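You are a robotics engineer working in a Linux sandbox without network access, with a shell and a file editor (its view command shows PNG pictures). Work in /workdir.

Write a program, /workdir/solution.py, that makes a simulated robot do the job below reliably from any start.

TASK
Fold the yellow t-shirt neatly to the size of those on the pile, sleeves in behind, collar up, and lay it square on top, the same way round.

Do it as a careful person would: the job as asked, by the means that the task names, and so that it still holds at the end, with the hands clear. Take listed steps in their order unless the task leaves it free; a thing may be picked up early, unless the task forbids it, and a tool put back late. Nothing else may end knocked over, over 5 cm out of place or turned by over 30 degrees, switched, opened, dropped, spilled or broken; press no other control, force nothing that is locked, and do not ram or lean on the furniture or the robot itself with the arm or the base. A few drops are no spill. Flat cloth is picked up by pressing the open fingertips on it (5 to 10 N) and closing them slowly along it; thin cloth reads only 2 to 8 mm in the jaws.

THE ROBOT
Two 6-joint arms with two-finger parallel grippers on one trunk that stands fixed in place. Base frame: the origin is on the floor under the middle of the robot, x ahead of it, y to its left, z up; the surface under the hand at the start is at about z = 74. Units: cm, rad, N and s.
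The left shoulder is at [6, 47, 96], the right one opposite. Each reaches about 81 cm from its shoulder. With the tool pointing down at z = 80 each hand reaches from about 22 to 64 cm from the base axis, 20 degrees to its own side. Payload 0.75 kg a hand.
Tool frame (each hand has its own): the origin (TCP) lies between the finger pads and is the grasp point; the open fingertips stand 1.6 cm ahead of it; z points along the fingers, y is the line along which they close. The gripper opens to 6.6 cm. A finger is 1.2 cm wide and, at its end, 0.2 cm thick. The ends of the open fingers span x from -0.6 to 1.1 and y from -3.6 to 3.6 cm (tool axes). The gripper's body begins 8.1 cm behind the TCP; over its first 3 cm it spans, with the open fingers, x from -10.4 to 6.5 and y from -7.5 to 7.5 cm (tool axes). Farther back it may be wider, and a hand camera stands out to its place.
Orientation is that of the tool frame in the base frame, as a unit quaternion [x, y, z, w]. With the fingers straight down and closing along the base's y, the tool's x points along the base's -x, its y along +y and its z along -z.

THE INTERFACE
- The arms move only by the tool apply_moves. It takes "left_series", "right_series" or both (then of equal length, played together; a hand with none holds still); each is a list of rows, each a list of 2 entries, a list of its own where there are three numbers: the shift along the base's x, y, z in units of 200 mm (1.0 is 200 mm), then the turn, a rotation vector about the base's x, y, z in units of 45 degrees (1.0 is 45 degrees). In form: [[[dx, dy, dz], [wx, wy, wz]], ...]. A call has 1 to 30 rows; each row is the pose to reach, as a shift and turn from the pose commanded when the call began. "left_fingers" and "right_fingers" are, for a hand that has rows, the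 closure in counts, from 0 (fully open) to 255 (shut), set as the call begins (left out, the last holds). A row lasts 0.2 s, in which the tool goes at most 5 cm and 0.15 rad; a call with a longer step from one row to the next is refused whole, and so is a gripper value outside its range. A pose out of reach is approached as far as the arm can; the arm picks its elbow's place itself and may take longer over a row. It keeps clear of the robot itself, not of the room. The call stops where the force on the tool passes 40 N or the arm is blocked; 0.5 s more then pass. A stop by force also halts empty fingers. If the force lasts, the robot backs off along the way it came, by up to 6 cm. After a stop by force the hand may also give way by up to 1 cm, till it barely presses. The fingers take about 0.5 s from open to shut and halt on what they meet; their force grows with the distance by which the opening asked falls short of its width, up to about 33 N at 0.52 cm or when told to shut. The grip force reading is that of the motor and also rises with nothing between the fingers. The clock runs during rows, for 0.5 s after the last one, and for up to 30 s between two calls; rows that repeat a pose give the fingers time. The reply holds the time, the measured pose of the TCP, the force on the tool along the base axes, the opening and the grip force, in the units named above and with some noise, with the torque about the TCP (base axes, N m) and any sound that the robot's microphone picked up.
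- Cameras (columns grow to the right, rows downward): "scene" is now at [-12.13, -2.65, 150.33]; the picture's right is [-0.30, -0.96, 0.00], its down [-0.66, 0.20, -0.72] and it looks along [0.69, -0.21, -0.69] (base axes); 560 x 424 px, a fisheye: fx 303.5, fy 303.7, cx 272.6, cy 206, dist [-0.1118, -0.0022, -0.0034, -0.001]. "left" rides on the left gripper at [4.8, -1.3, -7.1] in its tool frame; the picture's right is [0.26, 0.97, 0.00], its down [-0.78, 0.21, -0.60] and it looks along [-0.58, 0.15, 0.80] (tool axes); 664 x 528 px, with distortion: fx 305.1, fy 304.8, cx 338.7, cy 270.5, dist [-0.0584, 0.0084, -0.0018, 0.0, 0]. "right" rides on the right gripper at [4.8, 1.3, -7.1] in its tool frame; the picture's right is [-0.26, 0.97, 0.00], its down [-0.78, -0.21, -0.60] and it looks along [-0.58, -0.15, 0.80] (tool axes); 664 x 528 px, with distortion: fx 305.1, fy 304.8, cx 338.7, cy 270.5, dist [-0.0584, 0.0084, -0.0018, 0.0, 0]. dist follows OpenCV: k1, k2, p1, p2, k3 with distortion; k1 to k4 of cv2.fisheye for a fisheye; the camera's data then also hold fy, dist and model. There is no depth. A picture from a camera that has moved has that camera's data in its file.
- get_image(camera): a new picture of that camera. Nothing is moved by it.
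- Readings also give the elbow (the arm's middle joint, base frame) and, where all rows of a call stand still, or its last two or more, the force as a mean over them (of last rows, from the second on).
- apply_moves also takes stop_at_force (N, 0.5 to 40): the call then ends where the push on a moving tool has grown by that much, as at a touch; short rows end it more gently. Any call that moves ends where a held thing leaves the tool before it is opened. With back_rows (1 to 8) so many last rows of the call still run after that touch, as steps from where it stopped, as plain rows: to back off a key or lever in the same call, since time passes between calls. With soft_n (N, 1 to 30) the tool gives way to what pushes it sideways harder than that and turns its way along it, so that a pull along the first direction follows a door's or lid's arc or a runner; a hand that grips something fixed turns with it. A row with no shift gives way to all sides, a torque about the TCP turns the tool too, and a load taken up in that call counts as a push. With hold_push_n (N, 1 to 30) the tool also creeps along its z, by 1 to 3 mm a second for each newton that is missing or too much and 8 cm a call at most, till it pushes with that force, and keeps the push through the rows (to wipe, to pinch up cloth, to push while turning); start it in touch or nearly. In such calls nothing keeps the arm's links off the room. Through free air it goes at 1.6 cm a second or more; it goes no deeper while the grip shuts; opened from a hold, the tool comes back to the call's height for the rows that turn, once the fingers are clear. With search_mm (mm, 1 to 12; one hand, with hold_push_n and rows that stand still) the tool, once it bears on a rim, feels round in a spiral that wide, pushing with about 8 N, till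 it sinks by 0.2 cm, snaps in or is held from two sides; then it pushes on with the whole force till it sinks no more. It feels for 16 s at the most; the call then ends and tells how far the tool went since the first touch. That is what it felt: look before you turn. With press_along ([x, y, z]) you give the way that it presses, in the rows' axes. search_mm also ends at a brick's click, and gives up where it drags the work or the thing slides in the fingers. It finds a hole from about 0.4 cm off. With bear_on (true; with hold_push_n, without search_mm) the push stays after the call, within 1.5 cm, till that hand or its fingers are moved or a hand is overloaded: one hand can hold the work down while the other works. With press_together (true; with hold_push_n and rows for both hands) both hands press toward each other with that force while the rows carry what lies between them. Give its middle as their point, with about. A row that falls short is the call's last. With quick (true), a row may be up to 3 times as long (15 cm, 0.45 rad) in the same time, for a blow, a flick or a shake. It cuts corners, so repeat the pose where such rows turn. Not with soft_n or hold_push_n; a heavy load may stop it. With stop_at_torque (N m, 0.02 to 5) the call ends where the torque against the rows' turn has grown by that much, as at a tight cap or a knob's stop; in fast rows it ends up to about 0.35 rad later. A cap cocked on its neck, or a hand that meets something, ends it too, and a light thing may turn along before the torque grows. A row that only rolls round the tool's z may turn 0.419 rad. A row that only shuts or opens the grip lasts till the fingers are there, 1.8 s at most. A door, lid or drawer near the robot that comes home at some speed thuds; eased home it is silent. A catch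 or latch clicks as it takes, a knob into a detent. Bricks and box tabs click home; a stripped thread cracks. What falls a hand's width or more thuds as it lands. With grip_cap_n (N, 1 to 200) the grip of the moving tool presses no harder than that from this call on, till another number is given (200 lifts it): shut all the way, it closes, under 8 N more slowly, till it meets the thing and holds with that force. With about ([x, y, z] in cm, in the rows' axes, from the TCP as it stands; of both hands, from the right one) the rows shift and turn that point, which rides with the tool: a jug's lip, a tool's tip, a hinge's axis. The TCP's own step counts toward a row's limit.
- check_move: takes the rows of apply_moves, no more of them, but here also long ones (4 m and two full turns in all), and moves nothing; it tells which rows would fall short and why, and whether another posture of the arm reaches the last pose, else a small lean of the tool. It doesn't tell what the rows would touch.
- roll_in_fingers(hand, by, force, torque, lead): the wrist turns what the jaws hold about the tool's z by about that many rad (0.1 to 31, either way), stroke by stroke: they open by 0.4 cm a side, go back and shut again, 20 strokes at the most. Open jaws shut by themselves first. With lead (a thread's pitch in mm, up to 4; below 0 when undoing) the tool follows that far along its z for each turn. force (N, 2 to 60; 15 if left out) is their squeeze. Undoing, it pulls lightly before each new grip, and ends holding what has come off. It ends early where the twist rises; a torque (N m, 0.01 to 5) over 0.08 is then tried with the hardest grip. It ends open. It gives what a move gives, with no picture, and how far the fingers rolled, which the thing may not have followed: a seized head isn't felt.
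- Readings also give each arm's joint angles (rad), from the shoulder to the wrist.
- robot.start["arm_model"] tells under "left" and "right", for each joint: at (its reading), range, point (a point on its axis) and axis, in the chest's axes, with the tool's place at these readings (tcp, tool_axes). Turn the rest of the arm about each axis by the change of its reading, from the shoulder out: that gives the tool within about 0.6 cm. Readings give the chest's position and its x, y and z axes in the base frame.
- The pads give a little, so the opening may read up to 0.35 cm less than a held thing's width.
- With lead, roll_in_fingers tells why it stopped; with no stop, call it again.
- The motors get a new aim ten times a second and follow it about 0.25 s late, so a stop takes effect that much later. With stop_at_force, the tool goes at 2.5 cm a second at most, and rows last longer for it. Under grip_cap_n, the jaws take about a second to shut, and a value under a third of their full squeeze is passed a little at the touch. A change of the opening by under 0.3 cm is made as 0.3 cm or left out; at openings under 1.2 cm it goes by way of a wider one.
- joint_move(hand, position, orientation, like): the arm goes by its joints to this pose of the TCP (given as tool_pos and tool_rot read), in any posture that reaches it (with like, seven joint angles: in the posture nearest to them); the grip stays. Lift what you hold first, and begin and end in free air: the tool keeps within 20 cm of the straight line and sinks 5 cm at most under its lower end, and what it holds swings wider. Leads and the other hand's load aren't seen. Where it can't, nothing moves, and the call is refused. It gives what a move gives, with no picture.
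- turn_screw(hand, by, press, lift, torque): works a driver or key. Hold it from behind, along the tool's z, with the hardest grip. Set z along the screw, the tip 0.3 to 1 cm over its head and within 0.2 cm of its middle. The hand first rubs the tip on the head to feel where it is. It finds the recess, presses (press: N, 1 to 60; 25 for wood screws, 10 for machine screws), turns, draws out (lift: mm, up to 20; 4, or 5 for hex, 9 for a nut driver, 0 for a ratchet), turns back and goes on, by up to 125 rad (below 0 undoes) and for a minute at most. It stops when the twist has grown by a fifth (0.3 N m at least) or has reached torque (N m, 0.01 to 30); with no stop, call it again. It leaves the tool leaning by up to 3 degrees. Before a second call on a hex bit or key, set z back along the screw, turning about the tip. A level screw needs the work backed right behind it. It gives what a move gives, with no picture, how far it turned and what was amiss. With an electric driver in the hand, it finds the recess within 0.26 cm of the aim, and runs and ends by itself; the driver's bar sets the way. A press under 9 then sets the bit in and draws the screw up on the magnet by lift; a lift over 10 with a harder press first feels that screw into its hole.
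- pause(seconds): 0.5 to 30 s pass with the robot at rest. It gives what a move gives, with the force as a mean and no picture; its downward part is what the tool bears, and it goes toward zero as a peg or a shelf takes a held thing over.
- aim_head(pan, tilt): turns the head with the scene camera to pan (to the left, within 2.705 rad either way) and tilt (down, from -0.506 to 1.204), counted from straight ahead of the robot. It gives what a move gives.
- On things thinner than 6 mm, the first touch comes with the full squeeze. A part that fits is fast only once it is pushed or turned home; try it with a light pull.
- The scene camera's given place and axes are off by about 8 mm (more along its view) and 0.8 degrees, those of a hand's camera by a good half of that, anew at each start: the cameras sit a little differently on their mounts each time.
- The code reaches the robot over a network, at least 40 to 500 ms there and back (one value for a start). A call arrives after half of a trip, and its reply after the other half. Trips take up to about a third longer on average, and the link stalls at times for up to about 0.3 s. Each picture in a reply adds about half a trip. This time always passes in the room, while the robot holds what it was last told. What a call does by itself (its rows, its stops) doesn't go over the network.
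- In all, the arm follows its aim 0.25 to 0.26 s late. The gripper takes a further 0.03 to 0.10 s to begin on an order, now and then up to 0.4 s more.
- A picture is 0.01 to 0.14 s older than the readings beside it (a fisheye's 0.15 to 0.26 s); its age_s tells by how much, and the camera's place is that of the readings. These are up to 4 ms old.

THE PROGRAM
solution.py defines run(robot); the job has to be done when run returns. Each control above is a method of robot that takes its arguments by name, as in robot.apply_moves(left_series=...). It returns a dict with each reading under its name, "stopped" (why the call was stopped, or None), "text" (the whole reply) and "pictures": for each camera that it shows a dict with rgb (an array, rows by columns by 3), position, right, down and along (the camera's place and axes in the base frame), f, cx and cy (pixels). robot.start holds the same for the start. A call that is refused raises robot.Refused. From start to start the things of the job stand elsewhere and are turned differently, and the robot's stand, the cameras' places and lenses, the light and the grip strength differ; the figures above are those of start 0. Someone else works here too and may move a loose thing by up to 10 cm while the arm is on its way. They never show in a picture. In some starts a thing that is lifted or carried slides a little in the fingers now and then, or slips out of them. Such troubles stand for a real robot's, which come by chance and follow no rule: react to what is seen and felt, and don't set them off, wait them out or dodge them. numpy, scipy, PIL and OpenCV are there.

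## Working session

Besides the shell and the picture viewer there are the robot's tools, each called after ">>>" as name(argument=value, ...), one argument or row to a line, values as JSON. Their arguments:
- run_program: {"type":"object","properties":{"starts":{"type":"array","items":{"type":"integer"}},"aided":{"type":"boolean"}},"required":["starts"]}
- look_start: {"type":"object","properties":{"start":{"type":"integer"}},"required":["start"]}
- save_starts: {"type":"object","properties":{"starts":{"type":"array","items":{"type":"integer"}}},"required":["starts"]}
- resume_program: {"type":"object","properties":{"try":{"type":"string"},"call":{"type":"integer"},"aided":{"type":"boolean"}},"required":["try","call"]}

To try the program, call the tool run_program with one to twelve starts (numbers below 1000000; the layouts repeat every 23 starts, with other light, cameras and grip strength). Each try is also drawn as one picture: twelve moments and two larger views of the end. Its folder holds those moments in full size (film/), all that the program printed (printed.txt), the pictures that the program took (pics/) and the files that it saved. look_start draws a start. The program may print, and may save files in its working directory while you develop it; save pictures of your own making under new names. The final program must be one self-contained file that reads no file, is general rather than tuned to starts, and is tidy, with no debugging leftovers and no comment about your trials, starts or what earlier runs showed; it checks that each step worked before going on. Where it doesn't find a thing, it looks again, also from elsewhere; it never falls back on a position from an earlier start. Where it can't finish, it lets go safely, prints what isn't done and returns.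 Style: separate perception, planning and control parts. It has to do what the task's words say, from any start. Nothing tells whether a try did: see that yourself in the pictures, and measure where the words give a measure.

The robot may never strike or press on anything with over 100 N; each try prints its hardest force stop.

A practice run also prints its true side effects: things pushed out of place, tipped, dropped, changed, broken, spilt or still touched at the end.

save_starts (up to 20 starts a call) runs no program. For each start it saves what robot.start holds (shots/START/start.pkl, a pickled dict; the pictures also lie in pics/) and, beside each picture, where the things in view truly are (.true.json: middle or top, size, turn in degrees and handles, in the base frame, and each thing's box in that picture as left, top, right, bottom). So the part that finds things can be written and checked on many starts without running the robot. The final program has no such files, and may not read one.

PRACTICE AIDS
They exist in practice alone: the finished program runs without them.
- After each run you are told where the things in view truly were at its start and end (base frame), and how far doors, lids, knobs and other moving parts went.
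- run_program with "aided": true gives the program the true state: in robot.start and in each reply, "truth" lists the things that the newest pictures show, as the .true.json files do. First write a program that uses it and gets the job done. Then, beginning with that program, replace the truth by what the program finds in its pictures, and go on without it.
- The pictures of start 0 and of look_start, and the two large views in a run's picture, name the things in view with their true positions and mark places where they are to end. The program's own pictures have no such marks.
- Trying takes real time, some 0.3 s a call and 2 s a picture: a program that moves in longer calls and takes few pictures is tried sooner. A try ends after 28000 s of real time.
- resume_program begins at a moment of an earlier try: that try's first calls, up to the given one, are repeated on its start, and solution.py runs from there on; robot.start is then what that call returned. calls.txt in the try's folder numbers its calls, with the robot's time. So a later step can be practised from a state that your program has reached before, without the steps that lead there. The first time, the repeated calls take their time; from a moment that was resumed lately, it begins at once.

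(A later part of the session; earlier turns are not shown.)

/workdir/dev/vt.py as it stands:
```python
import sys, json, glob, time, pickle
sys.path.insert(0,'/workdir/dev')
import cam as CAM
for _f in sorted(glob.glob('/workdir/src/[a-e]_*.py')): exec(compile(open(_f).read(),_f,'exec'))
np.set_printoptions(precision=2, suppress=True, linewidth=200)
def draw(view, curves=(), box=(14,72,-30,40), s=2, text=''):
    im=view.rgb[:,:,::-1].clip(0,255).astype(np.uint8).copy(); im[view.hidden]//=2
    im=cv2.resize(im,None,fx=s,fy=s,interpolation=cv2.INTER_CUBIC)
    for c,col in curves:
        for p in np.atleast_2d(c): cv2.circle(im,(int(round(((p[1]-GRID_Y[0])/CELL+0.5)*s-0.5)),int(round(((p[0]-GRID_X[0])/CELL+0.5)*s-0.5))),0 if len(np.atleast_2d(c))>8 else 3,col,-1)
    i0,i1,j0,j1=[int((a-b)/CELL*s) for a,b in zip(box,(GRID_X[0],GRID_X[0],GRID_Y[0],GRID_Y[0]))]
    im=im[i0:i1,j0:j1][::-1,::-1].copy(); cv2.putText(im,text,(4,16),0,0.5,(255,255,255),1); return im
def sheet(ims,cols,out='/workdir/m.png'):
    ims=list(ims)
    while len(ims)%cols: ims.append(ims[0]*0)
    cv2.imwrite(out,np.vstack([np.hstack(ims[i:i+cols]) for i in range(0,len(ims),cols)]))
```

>>> run_program(
  starts=[0,2,3,5,9,10,12,13,15,17,20,21],
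  aided=true,
)

```text
start 0: the program ran to its end; ended at 291 s after 143 calls; force stops 0; side effects: none; picture: runs/032_start0/film.png
truly, at the start (base frame, cm): yellow t-shirt middle [50.6, -11.0, 74.2], its own corners (two of the hem, then the upper outer ends) [[30.1, -26.1, 74.2], [30.1, 4.1, 74.3], [60.7, 12.0, 74.3], [60.7, -34.0, 74.3]], the middle of its top edge [68.6, -11.0, 74.2], 100% lying open; folded yellow t-shirt middle [45.3, -44.9, 77.0], turned -90.0 degrees; folded yellow t-shirt middle [45.9, -45.5, 75.0], turned -93.0 degrees
truly, at the end (base frame, cm): yellow t-shirt middle [43.9, -42.9, 79.1], its own corners (two of the hem, then the upper outer ends) [[50.0, -33.5, 76.7], [50.1, -51.5, 79.2], [53.6, -41.5, 78.2], [49.1, -46.0, 78.5]], the middle of its top edge [54.2, -38.1, 78.2], 32% lying open; folded yellow t-shirt middle [45.3, -43.3, 77.0], turned -90.0 degrees; folded yellow t-shirt middle [46.3, -42.3, 75.0], turned -88.0 degrees

start 2: the program ran to its end; ended at 200 s after 116 calls; force stops 0; side effects: none; picture: runs/032_start2/film.png
truly, at the start (base frame, cm): yellow t-shirt middle [50.6, 9.0, 74.2], its own corners (two of the hem, then the upper outer ends) [[30.1, -6.1, 74.2], [30.1, 24.1, 74.3], [60.7, 32.0, 74.3], [60.7, -14.0, 74.3]], the middle of its top edge [68.6, 9.0, 74.2], 100% lying open; folded yellow t-shirt middle [44.1, -27.0, 77.0], turned -72.0 degrees; folded yellow t-shirt middle [44.8, -27.1, 75.0], turned -74.0 degrees
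truly, at the end (base frame, cm): yellow t-shirt middle [44.0, -25.9, 79.6], its own corners (two of the hem, then the upper outer ends) [[43.5, -21.4, 80.4], [50.0, -29.4, 78.6], [50.0, -19.1, 79.0], [50.4, -23.8, 79.5]], the middle of its top edge [53.3, -21.0, 77.8], 30% lying open; folded yellow t-shirt middle [44.3, -25.6, 77.0], turned -67.0 degrees; folded yellow t-shirt middle [44.8, -25.0, 75.0], turned -70.0 degrees

start 3: the program ran to its end; ended at 216 s after 126 calls; force stops 0; side effects: none; picture: runs/032_start3/film.png
truly, at the start (base frame, cm): yellow t-shirt middle [45.6, -6.0, 74.2], its own corners (two of the hem, then the upper outer ends) [[25.1, -21.1, 74.2], [25.1, 9.1, 74.3], [55.7, 17.0, 74.3], [55.7, -29.0, 74.3]], the middle of its top edge [63.6, -6.0, 74.2], 100% lying open; folded yellow t-shirt middle [41.4, -41.6, 77.0], turned -72.0 degrees; folded yellow t-shirt middle [42.2, -41.7, 75.0], turned -75.0 degrees
truly, at the end (base frame, cm): yellow t-shirt middle [41.5, -41.4, 79.5], its own corners (two of the hem, then the upper outer ends) [[46.6, -34.1, 79.0], [47.8, -43.3, 78.7], [48.5, -36.3, 78.2], [47.4, -41.7, 79.0]], the middle of its top edge [51.4, -37.4, 77.8], 30% lying open; folded yellow t-shirt middle [41.9, -41.1, 77.0], turned -69.0 degrees; folded yellow t-shirt middle [42.5, -40.3, 75.0], turned -70.0 degrees

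start 5: the program ran to its end; ended at 189 s after 90 calls; force stops 0; side effects: none; picture: runs/032_start5/film.png
truly, at the start (base frame, cm): yellow t-shirt middle [45.6, 9.0, 74.2], its own corners (two of the hem, then the upper outer ends) [[25.1, -6.1, 74.2], [25.1, 24.1, 74.3], [55.7, 32.0, 74.3], [55.7, -14.0, 74.3]], the middle of its top edge [63.6, 9.0, 74.2], 100% lying open; folded yellow t-shirt middle [39.4, -26.5, 77.0], turned -60.0 degrees; folded yellow t-shirt middle [40.1, -26.8, 75.0], turned -63.0 degrees
truly, at the end (base frame, cm): yellow t-shirt middle [38.8, -26.9, 79.6], its own corners (two of the hem, then the upper outer ends) [[43.0, -18.9, 79.1], [46.7, -28.9, 78.6], [45.0, -20.5, 78.2], [43.8, -27.7, 79.0]], the middle of its top edge [46.2, -20.4, 78.3], 29% lying open; folded yellow t-shirt middle [39.4, -26.5, 77.0], turned -60.0 degrees; folded yellow t-shirt middle [40.1, -26.8, 75.0], turned -63.0 degrees

start 9: the program ran to its end; ended at 334 s after 168 calls; force stops 4, the hardest at 45 N; side effects: hw pile was pushed out of place; hw pile was pushed out of place; hw tee is still touched; picture: runs/032_start9/film.png
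truly, at the start (base frame, cm): yellow t-shirt middle [45.6, 4.0, 74.2], its own corners (two of the hem, then the upper outer ends) [[25.1, -11.1, 74.2], [25.1, 19.1, 74.3], [55.7, 27.0, 74.3], [55.7, -19.0, 74.3]], the middle of its top edge [63.6, 4.0, 74.2], 100% lying open; folded yellow t-shirt middle [39.4, -30.7, 77.0], turned -120.0 degrees; folded yellow t-shirt middle [39.0, -31.4, 75.0], turned -122.0 degrees
truly, at the end (base frame, cm): yellow t-shirt middle [19.5, -35.2, 92.4], its own corners (two of the hem, then the upper outer ends) [[13.8, -36.4, 84.1], [22.7, -35.8, 85.8], [17.4, -33.4, 85.4], [20.4, -37.3, 83.6]], the middle of its top edge [23.5, -33.7, 83.1], 12% lying open; folded yellow t-shirt middle [29.6, -53.7, 77.0], turned 4.0 degrees; folded yellow t-shirt middle [29.5, -59.0, 75.0], turned 57.0 degrees

start 10: the program ran to its end; ended at 255 s after 121 calls; force stops 0; side effects: none; picture: runs/032_start10/film.png
truly, at the start (base frame, cm): yellow t-shirt middle [41.4, 14.4, 74.2], its own corners (two of the hem, then the upper outer ends) [[20.1, 0.5, 74.2], [21.8, 30.5, 74.2], [52.8, 36.8, 74.3], [50.2, -9.2, 74.3]], the middle of its top edge [59.4, 13.4, 74.2], 100% lying open; folded yellow t-shirt middle [34.7, -26.8, 77.0], turned -81.0 degrees; folded yellow t-shirt middle [35.4, -27.0, 75.0], turned -83.0 degrees
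truly, at the end (base frame, cm): yellow t-shirt middle [32.7, -25.7, 79.6], its own corners (two of the hem, then the upper outer ends) [[41.8, -17.6, 80.2], [43.5, -30.0, 79.6], [36.4, -20.4, 80.0], [37.7, -28.8, 79.5]], the middle of its top edge [41.0, -24.8, 79.9], 26% lying open; folded yellow t-shirt middle [34.2, -25.6, 77.0], turned -85.0 degrees; folded yellow t-shirt middle [35.0, -25.3, 75.0], turned -86.0 degrees

start 12: the program ran to its end; ended at 241 s after 136 calls; force stops 0; side effects: none; picture: runs/032_start12/film.png
truly, at the start (base frame, cm): yellow t-shirt middle [45.6, -11.0, 74.2], its own corners (two of the hem, then the upper outer ends) [[25.1, -26.1, 74.2], [25.1, 4.1, 74.3], [55.7, 12.0, 74.3], [55.7, -34.0, 74.3]], the middle of its top edge [63.6, -11.0, 74.2], 100% lying open; folded yellow t-shirt middle [35.1, -45.9, 77.0], turned -90.0 degrees; folded yellow t-shirt middle [35.7, -46.5, 75.0], turned -93.0 degrees
truly, at the end (base frame, cm): yellow t-shirt middle [33.9, -45.2, 79.5], its own corners (two of the hem, then the upper outer ends) [[42.0, -40.1, 79.0], [41.6, -45.5, 79.3], [40.3, -42.0, 80.2], [40.0, -45.7, 79.7]], the middle of its top edge [43.1, -47.3, 78.4], 28% lying open; folded yellow t-shirt middle [36.1, -43.9, 77.0], turned -87.0 degrees; folded yellow t-shirt middle [36.7, -43.7, 75.0], turned -88.0 degrees

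start 13: the program ran to its end; ended at 247 s after 140 calls; force stops 0; side effects: none; picture: runs/032_start13/film.png
truly, at the start (base frame, cm): yellow t-shirt middle [40.6, 9.0, 74.2], its own corners (two of the hem, then the upper outer ends) [[20.1, -6.1, 74.2], [20.1, 24.1, 74.3], [50.7, 32.0, 74.3], [50.7, -14.0, 74.3]], the middle of its top edge [58.6, 9.0, 74.2], 100% lying open; folded yellow t-shirt middle [39.4, -27.5, 77.0], turned -100.0 degrees; folded yellow t-shirt middle [39.7, -28.3, 75.0], turned -103.0 degrees
truly, at the end (base frame, cm): yellow t-shirt middle [39.2, -26.2, 79.2], its own corners (two of the hem, then the upper outer ends) [[45.0, -24.9, 78.5], [43.5, -33.4, 78.5], [48.2, -28.0, 78.3], [45.8, -25.2, 78.6]], the middle of its top edge [49.8, -26.7, 78.2], 32% lying open; folded yellow t-shirt middle [39.9, -27.3, 77.0], turned -103.0 degrees; folded yellow t-shirt middle [40.3, -27.0, 75.0], turned -104.0 degrees

start 15: the program ran to its end; ended at 277 s after 169 calls; force stops 2, the hardest at 40 N; side effects: none; picture: runs/032_start15/film.png
truly, at the start (base frame, cm): yellow t-shirt middle [40.6, -1.0, 74.2], its own corners (two of the hem, then the upper outer ends) [[20.1, -16.1, 74.2], [20.1, 14.1, 74.3], [50.7, 22.0, 74.3], [50.7, -24.0, 74.3]], the middle of its top edge [58.6, -1.0, 74.2], 100% lying open; folded yellow t-shirt middle [34.6, -37.1, 77.0], turned -109.0 degrees; folded yellow t-shirt middle [34.6, -38.0, 75.0], turned -111.0 degrees
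truly, at the end (base frame, cm): yellow t-shirt middle [33.5, -37.9, 80.1], its own corners (two of the hem, then the upper outer ends) [[39.7, -41.1, 78.7], [38.7, -48.5, 77.7], [34.7, -38.3, 81.0], [37.3, -41.3, 80.4]], the middle of its top edge [42.0, -37.3, 80.1], 27% lying open; folded yellow t-shirt middle [35.3, -37.6, 77.0], turned -108.0 degrees; folded yellow t-shirt middle [36.0, -37.7, 75.0], turned -109.0 degrees

start 17: the program ran to its end; ended at 237 s after 143 calls; force stops 4, the hardest at 40 N; side effects: none; picture: runs/032_start17/film.png
truly, at the start (base frame, cm): yellow t-shirt middle [40.6, 4.0, 74.2], its own corners (two of the hem, then the upper outer ends) [[20.1, -11.1, 74.2], [20.1, 19.1, 74.3], [50.7, 27.0, 74.3], [50.7, -19.0, 74.3]], the middle of its top edge [58.6, 4.0, 74.2], 100% lying open; folded yellow t-shirt middle [31.8, -30.3, 77.0], turned -96.0 degrees; folded yellow t-shirt middle [32.2, -31.0, 75.0], turned -99.0 degrees
truly, at the end (base frame, cm): yellow t-shirt middle [31.1, -30.9, 79.4], its own corners (two of the hem, then the upper outer ends) [[42.5, -26.9, 79.6], [40.1, -37.7, 79.3], [36.2, -29.5, 79.6], [35.5, -31.4, 78.7]], the middle of its top edge [39.1, -31.5, 79.8], 29% lying open; folded yellow t-shirt middle [32.9, -30.2, 77.0], turned -98.0 degrees; folded yellow t-shirt middle [33.5, -29.3, 75.0], turned -98.0 degrees

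start 20: the program ran to its end; ended at 403 s after 234 calls; force stops 1, the hardest at 40 N; side effects: hw pile was pushed out of place; hw pile was pushed out of place; picture: runs/032_start20/film.png
truly, at the start (base frame, cm): yellow t-shirt middle [45.6, -11.0, 74.2], its own corners (two of the hem, then the upper outer ends) [[25.1, -26.1, 74.2], [25.1, 4.1, 74.3], [55.7, 12.0, 74.3], [55.7, -34.0, 74.3]], the middle of its top edge [63.6, -11.0, 74.2], 100% lying open; folded yellow t-shirt middle [46.9, -47.7, 77.0], turned -92.0 degrees; folded yellow t-shirt middle [47.4, -48.4, 75.0], turned -94.0 degrees
truly, at the end (base frame, cm): yellow t-shirt middle [48.6, -50.5, 78.2], its own corners (two of the hem, then the upper outer ends) [[56.9, -48.2, 77.8], [53.5, -54.0, 77.9], [56.7, -50.7, 77.0], [53.6, -52.7, 76.1]], the middle of its top edge [58.1, -50.1, 76.8], 24% lying open; folded yellow t-shirt middle [52.1, -53.3, 75.0], turned -80.0 degrees; folded yellow t-shirt middle [47.7, -39.0, 76.1], turned -80.0 degrees

start 21: the program ran to its end; ended at 197 s after 116 calls; force stops 1, the hardest at 40 N; side effects: none; picture: runs/032_start21/film.png
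truly, at the start (base frame, cm): yellow t-shirt middle [45.6, 4.0, 74.2], its own corners (two of the hem, then the upper outer ends) [[25.1, -11.1, 74.2], [25.1, 19.1, 74.3], [55.7, 27.0, 74.3], [55.7, -19.0, 74.3]], the middle of its top edge [63.6, 4.0, 74.2], 100% lying open; folded yellow t-shirt middle [35.4, -27.4, 77.0], turned -100.0 degrees; folded yellow t-shirt middle [35.7, -28.2, 75.0], turned -103.0 degrees
truly, at the end (base frame, cm): yellow t-shirt middle [34.9, -28.8, 79.4], its own corners (two of the hem, then the upper outer ends) [[41.9, -24.8, 78.5], [40.5, -32.6, 78.5], [42.7, -28.4, 78.8], [41.8, -31.7, 78.2]], the middle of its top edge [45.3, -30.0, 78.2], 30% lying open; folded yellow t-shirt middle [35.7, -28.0, 77.0], turned -96.0 degrees; folded yellow t-shirt middle [36.2, -27.4, 75.0], turned -98.0 degrees
```

```bash
cd /workdir/dev; python cu.py 032; for s in 9 20; do echo == $s; grep -vE "corner|new cloth|CHECK|variant|calibr" ../runs/032_start$s/log.txt | tail -n +14 | cut -c1-190 | sed 's/e\[0. 0. 0.\] //g; s/(the readings are from after the stop); the commanded pose is now the me//' | head -60; done; grep -h CHECK ../runs/032_start0/log.txt ../runs/032_start2/log.txt
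```

```text
== 9
[99 c53] laid l [56.4 23.5 75. ] e[-0.1  0.  -0.3] y-163 l1 w0.44 | r [29.3 15.2 75.3] e[ 0.1  0.1 -0. ] y17 l23 w0.28
[110 c58] shirt (62.2,18.9,13) share 0.73 neck err [-0.8  1.1] top 76.4 hem [-37.9   1.  -38.5 -14.1]
[119 c62] pinch l [59.6 10.4 74.5] y14 l34 w0.4 | r [29.1  5.5 74.3] y193 l6 w0.44
[120 c63] picked SecondSide True 0.4 0.44
[127 c66] laid l [59.2 11.  75.1] e[-0.1  0.2 -0.2] y14 l33 w0.4 | r [29.   5.1 74.7] e[-0.1 -0.5 -0.4] y193 l6 w0.44
[135 c70] pile (38.7,-30.3,330) true [ 0.8 -0.   0.5] true [ 0.8 -0.8 -1.5]
[135 c70] push way 0 len 40.0 drift -3 turn -80 aside 4.0 lean 26 side [10.2  0. ]
[153 c79] shoved [ 49.6 -33.1  75.7] -66 aim [ 49.5 -33.5  74.9]
[156 c81] pile (50.6,-43.0,302) true [ 1.4  0.6 -0.3] true [ 0.4 -0.  -2.3]
[156 c81] push way 180 len 40.0 drift -3 turn -80 aside 4.0 lean 26 side [9.8 0. ]
[175 c90] STOP stopped in row 2 (right hand): the force on the tool passed its limit at 40 N  l [ 37.6  40.2 102. ] e[
[176 c91] shoved [ 44.7 -40.2  76.4] 94 aim [ 42.6 -34.8  74.9]
[179 c93] pile (47.5,-29.8,268) true [-0.2  1.2  2.7] true [5.  1.4 7.7]
[179 c93] push way 0 len 40.0 drift 7 turn -80 aside 2.5 lean 14 side [ 8.9 -8.5]
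[201 c103] shoved [ 50.9 -41.8  75.3] -137 aim [ 50.8 -41.8  74.9]
[203 c105] pile (40.2,-46.1,220) true [-0.5  1.5 -3.5] true [-1.4  1.9 14.5]
[203 c105] push way 90 len 33.5 drift 2 turn -67 aside 3.1 lean 26 side [9.1 0. ]
[222 c114] shoved [ 50.  -53.2  75.3] -86 aim [ 50.  -53.3  74.9]
[224 c116] pile (46.3,-60.6,184) true [-1.5  2.3 -9.9] true [-1.9  2.3  4.1]
[224 c116] push way -90 len 35.3 drift -7 turn -70 aside 4.6 lean 26 side [8.9 0. ]
[244 c125] STOP stopped in row 5 (right hand): the force on the tool passed its limit at 42 N  l [ 38.1  39.9 102.1] e
[246 c126] shoved [ 43.6 -51.1  76.4] 63 aim [ 44.2 -48.9  74.9]
[248 c128] pile (51.7,-45.1,135) true [-1.6 -0.1 -0.1] true [-5.   7.7 39.9]
[248 c128] push way 90 len 27.3 drift -2 turn -36 aside 2.6 lean 10 side [ 8.5 -0.2]
[270 c138] shoved [ 46.  -53.5  76.1] -158 aim [ 45.5 -53.6  74.9]
[272 c140] pile (36.5,-55.7,121) true [-1.3 -0.   0.2] true [-5.8  1.9 47.2]
[272 c140] push way 90 len 8.3 drift -6 turn -17 aside 4.5 lean 6 side [ 9.3 -8.5]
[285 c147] shoved [ 38.7 -60.1  75.2] -174 aim [ 38.7 -60.1  74.9]
[297 c151] pile (28.6,-56.2,100) true [-1.2 -0.2  0. ] true [-6.1  0.4 52. ]
[297 c151] push way 0 len 40.0 drift 3 turn -75 aside 2.8 lean 14 side [11.   3.9]
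[303 c153] STOP stopped in row 2 (right hand): the force on the tool passed its limit at 45 N  l [ 37.9  40.1 101.9] e
[307 c156] STOP stopped in row 5 (right hand): the force on the tool passed its limit at 40 N  l [ 37.9  40.1 101.9] e
[309 c157] shoved [ 27.6 -65.6  76.3] 100 aim [ 22.9 -47.1  74.9]
[312 c159] pile (29.3,-52.8,96) true [-0.9 -0.2 -2.2] true [-6.2  0.5 50.8]
[314 c161] shirt (63.1,16.8,12) share 0.77 neck err [-1.   0.9] top 76.8 hem [-38.1   1.1 -38.3  -1.6]
[314 c161] collar (61.8,17.0,13) neck err [0.2 0.5]
[314 c161] width 13.9
[314 c161] pile (29.3,-52.8,96) true [-1.  -0.2 -1.7] true [-6.2  0.4 51.3]
[323 c165] pinch l [42.1 16.6 74.8] y-76 l36 w0.48 | r [44.1  8.8 75.1] y99 l43 w0.52
[324 c166] picked OntoPile True 0.48 0.52
[334 c168] STOP left hand : row 28 (row 28: joint 2, 6 at its end (1 is at the shoulder); short by 0.9 cm and 0.052 rad) l [ 14.9 -34.3  97.5] y-7 l87 w0.48 | r [ 22.4 -35.3 102.
[334 c168] Traceback th>.Trouble: the shirt could not be carried on (left hand out of reach, approached as far as the arm can: row 28 (row 28: joint 2, 6 at its end (1 is at the shoulder); s

== 20
[103 c56] laid l [58.7 10.2 75.8] e[-0.3  0.4  0. ] y12 l36 w0.35 | r [29.2  6.2 74.1] e[-0.2 -0.   0. ] y192 l6 w0.35
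[109 c60] pile (47.2,-47.3,-1) true [-0.3 -0.5 -0.9] true [ 0.3 -1.1 -2.9]
[109 c60] push way 90 len 29.5 drift 0 turn 16 aside -1.0 lean 26 side [9.1 0. ]
[120 c67] STOP stopped in row 3 (right hand): the force on the tool passed its limit at 40 N  l [ 37.9  39.9 104.4] e[
[121 c68] shoved [ 49.2 -45.9  76.1] 94 aim [ 48.2 -38.1  74.9]
[123 c70] pile (47.5,-37.0,5) true [-0.3 -0.  -0.2] true [ 0.4 -2.4 -7.2]
[123 c70] push way 90 len 20.6 drift 0 turn 7 aside -0.6 lean 26 side [ 9.  -1.2]
[136 c78] shoved [ 48.2 -32.7  76. ] 98 aim [ 47.9 -32.5  74.9]
[138 c80] pile (47.1,-31.1,-4) true [-1.3  7.2 13.8] true [ 0.7 -1.6  1.8]
[138 c80] push way 90 len 14.2 drift 1 turn 20 aside -2.6 lean 26 side [ 8.5 10. ]
[148 c87] shoved [ 50.8 -30.3  75.3] 109 aim [ 50.4 -29.9  74.9]
[150 c89] pile (46.3,-13.0,15) true [-0.2 -0.3 -3.7] true [ -0.4  -9.3 -11.7]
[150 c89] push way -90 len 4.6 drift -3 turn 9 aside -3.0 lean 10 side [8.9 0. ]
[165 c96] shoved [ 41.5 -10.3  75. ] -66 aim [ 41.3 -10.5  74.9]
[168 c98] pile (48.7,-22.3,6) true [-0.4  5.6 16.1] true [ 0.6 -1.2  3.1]
[168 c98] push way 90 len 5.9 drift 7 turn 12 aside -4.6 lean 26 side [11.5  4.2]
[182 c106] shoved [ 54.6 -26.3  74.8] 112 aim [ 54.6 -26.2  74.9]
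[184 c108] pile (46.5,-11.8,29) true [-0.3 -0.1  0.1] true [ -1.3  -6.7 -12.9]
[184 c108] push way -90 len 5.9 drift -6 turn -3 aside 1.7 lean 6 side [11.5 10. ]
[198 c115] shoved [45.  -6.2 74.8] -53 aim [45.1 -6.2 74.9]
[200 c117] pile (48.8,-14.7,38) true [-0.2  0.1 -2.6] true [ -2.3  -3.2 -21.6]
[200 c117] push way 90 len 13.8 drift 3 turn 6 aside -1.3 lean 18 side [11.5 -7.2]
[217 c126] shoved [ 48.2 -12.3  75.6] 127 aim [ 48.1 -12.2  74.9]
[220 c128] pile (46.8,-17.4,16) true [-2.5 12.7 22.6] true [ 1.1 -1.1 -0.4]
[221 c130] shirt (63.0,16.5,11) share 0.73 neck err [-1.4  0.8] top 76.4 hem [-37.7   0.  -36.2  -0.4]
[221 c130] collar (62.2,16.0,9) neck err [-0.6  1.1]
[221 c130] width 14.4
[221 c130] pile (46.8,-17.4,16) true [-2.5 12.7 22.6] true [ 1.1 -1.1 -0.4]
[230 c134] pinch l [42.6 17.5 75. ] y-81 l35 w0.78 | r [44.  9. 74.] y99 l44 w0.66
[231 c135] picked OntoPile True 0.7 0.64
[243 c141] laid l [ 38.  -14.6  80.6] e[-0.   0.4 -0.2] y-74 l35 w0.7 | r [ 40.8 -24.   80.2] e[-0.   0.2  0.5] y106 l35 w0.62
[249 c145] outline [-14.5  -9.1] [10.  23.5]
[269 c154] outline [-14.  -11.8] [10.1 21.2]
[269 c154] push way -90 len 29.2 drift -4 turn -20 aside 1.9 lean 10 side [8.9 0. ]
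[284 c163] shoved [ 50.1 -26.3  75.9] -86 aim [ 50.  -26.3  74.9]
[286 c165] pile (51.2,-36.5,15) true [-2.3 10.  18.2] true [ 1.1 -3.7  1.2]
[286 c165] push way 90 len 10.0 drift 2 turn -8 aside 1.1 lean 26 side [9.1 0. ]
[302 c174] shoved [ 49.2 -35.8  76. ] 97 aim [ 48.9 -35.9  74.9]
[304 c176] pile (49.7,-28.9,6) true [-1.9 10.4 20.2] true [ 1.6 -4.7  0.2]
[304 c176] push way -90 len 19.1 drift -6 turn -10 aside 1.9 lean 22 side [ 10.2 -10. ]
[321 c185] shoved [ 51.  -31.   76.1] -101 aim [ 50.9 -31.2  74.9]
[323 c187] pile (51.7,-40.9,13) true [-2.1  9.  10.2] true [ 1.3 -4.5  7.2]
[323 c187] push way 90 len 12.6 drift 3 turn -8 aside 0.6 lean 26 side [8.5 0.7]
[340 c196] shoved [ 49.4 -37.1  76. ] 96 aim [ 49.2 -37.2  74.9]
[342 c198] pile (49.3,-31.5,-0) true [-2.1 10.5 14.1] true [ 2.2 -5.2  7.1]
[342 c198] push way -90 len 15.9 drift -3 turn -4 aside 0.9 lean 26 side [  9.9 -10. ]
[359 c207] shoved [ 50.1 -31.6  76.2] -102 aim [ 49.8 -32.   74.9]
[361 c209] pile (50.0,-42.2,3) true [-1.9  9.6 11.2] true [ 2.3 -5.3 11.2]
[361 c209] push way 90 len 8.7 drift 3 turn -4 aside 0.3 lean 26 side [8.5 5.8]
[376 c217] shoved [ 49.3 -42.1  76.2] 95 aim [ 49.  -42.   74.9]
[378 c219] pile (50.3,-36.3,-3) true [-2.  10.5 12.6] true [ 2.4 -5.3  7.6]
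[378 c219] push way -90 len 11.9 drift -7 turn -2 aside 1.4 lean 26 side [ 10.6 -10. ]
[395 c228] shoved [ 50.4 -37.4  76.2] -104 aim [ 50.2 -37.6  74.9]
[397 c230] pile (49.6,-48.2,1) true [-1.8  9.2  9.5] true [ 2.5 -5.1  9.5]
[399 c232] pile (49.5,-48.2,0) true [-1.8  9.2  9.9] true [ 2.6 -5.1  9.9]
[288 c137] CHECK 80.5 0 [('left', '6', '1.2'), ('right', '3', '0.5')]
[288 c138] CHECK 81.5 0 [('left', '6', '0.6'), ('right', '4', '0.9')]
[288 c139] CHECK 82.5 0 [('left', '7', '1.0'), ('right', '5', '1.2')]
[288 c140] CHECK 83.5 0 [('right', '5', '0.6')]
[288 c141] CHECK 80.5 -10 [('left', '6', '0.5'), ('right', '4', '0.6')]
[288 c142] CHECK 80.5 -20 [('left', '7', '1.0'), ('right', '5', '0.9')]
[288 c143] CHECK 81.5 -15 [('left', '7', '1.1'), ('right', '5', '1.0')]
[199 c110] CHECK 80.5 0 [('left', '5', '0.4'), ('right', '6', '0.4')]
[199 c111] CHECK 81.5 0 [('left', '6', '0.6'), ('right', '7', '0.7')]
[199 c112] CHECK 82.5 0 [('left', '7', '0.9')]
[199 c113] CHECK 83.5 0 []
[199 c114] CHECK 80.5 -10 [('left', '6', '0.6'), ('right', '7', '0.7')]
[199 c115] CHECK 80.5 -20 [('left', '7', '1.0')]
[199 c116] CHECK 81.5 -15 [('left', '7', '1.0')]
```

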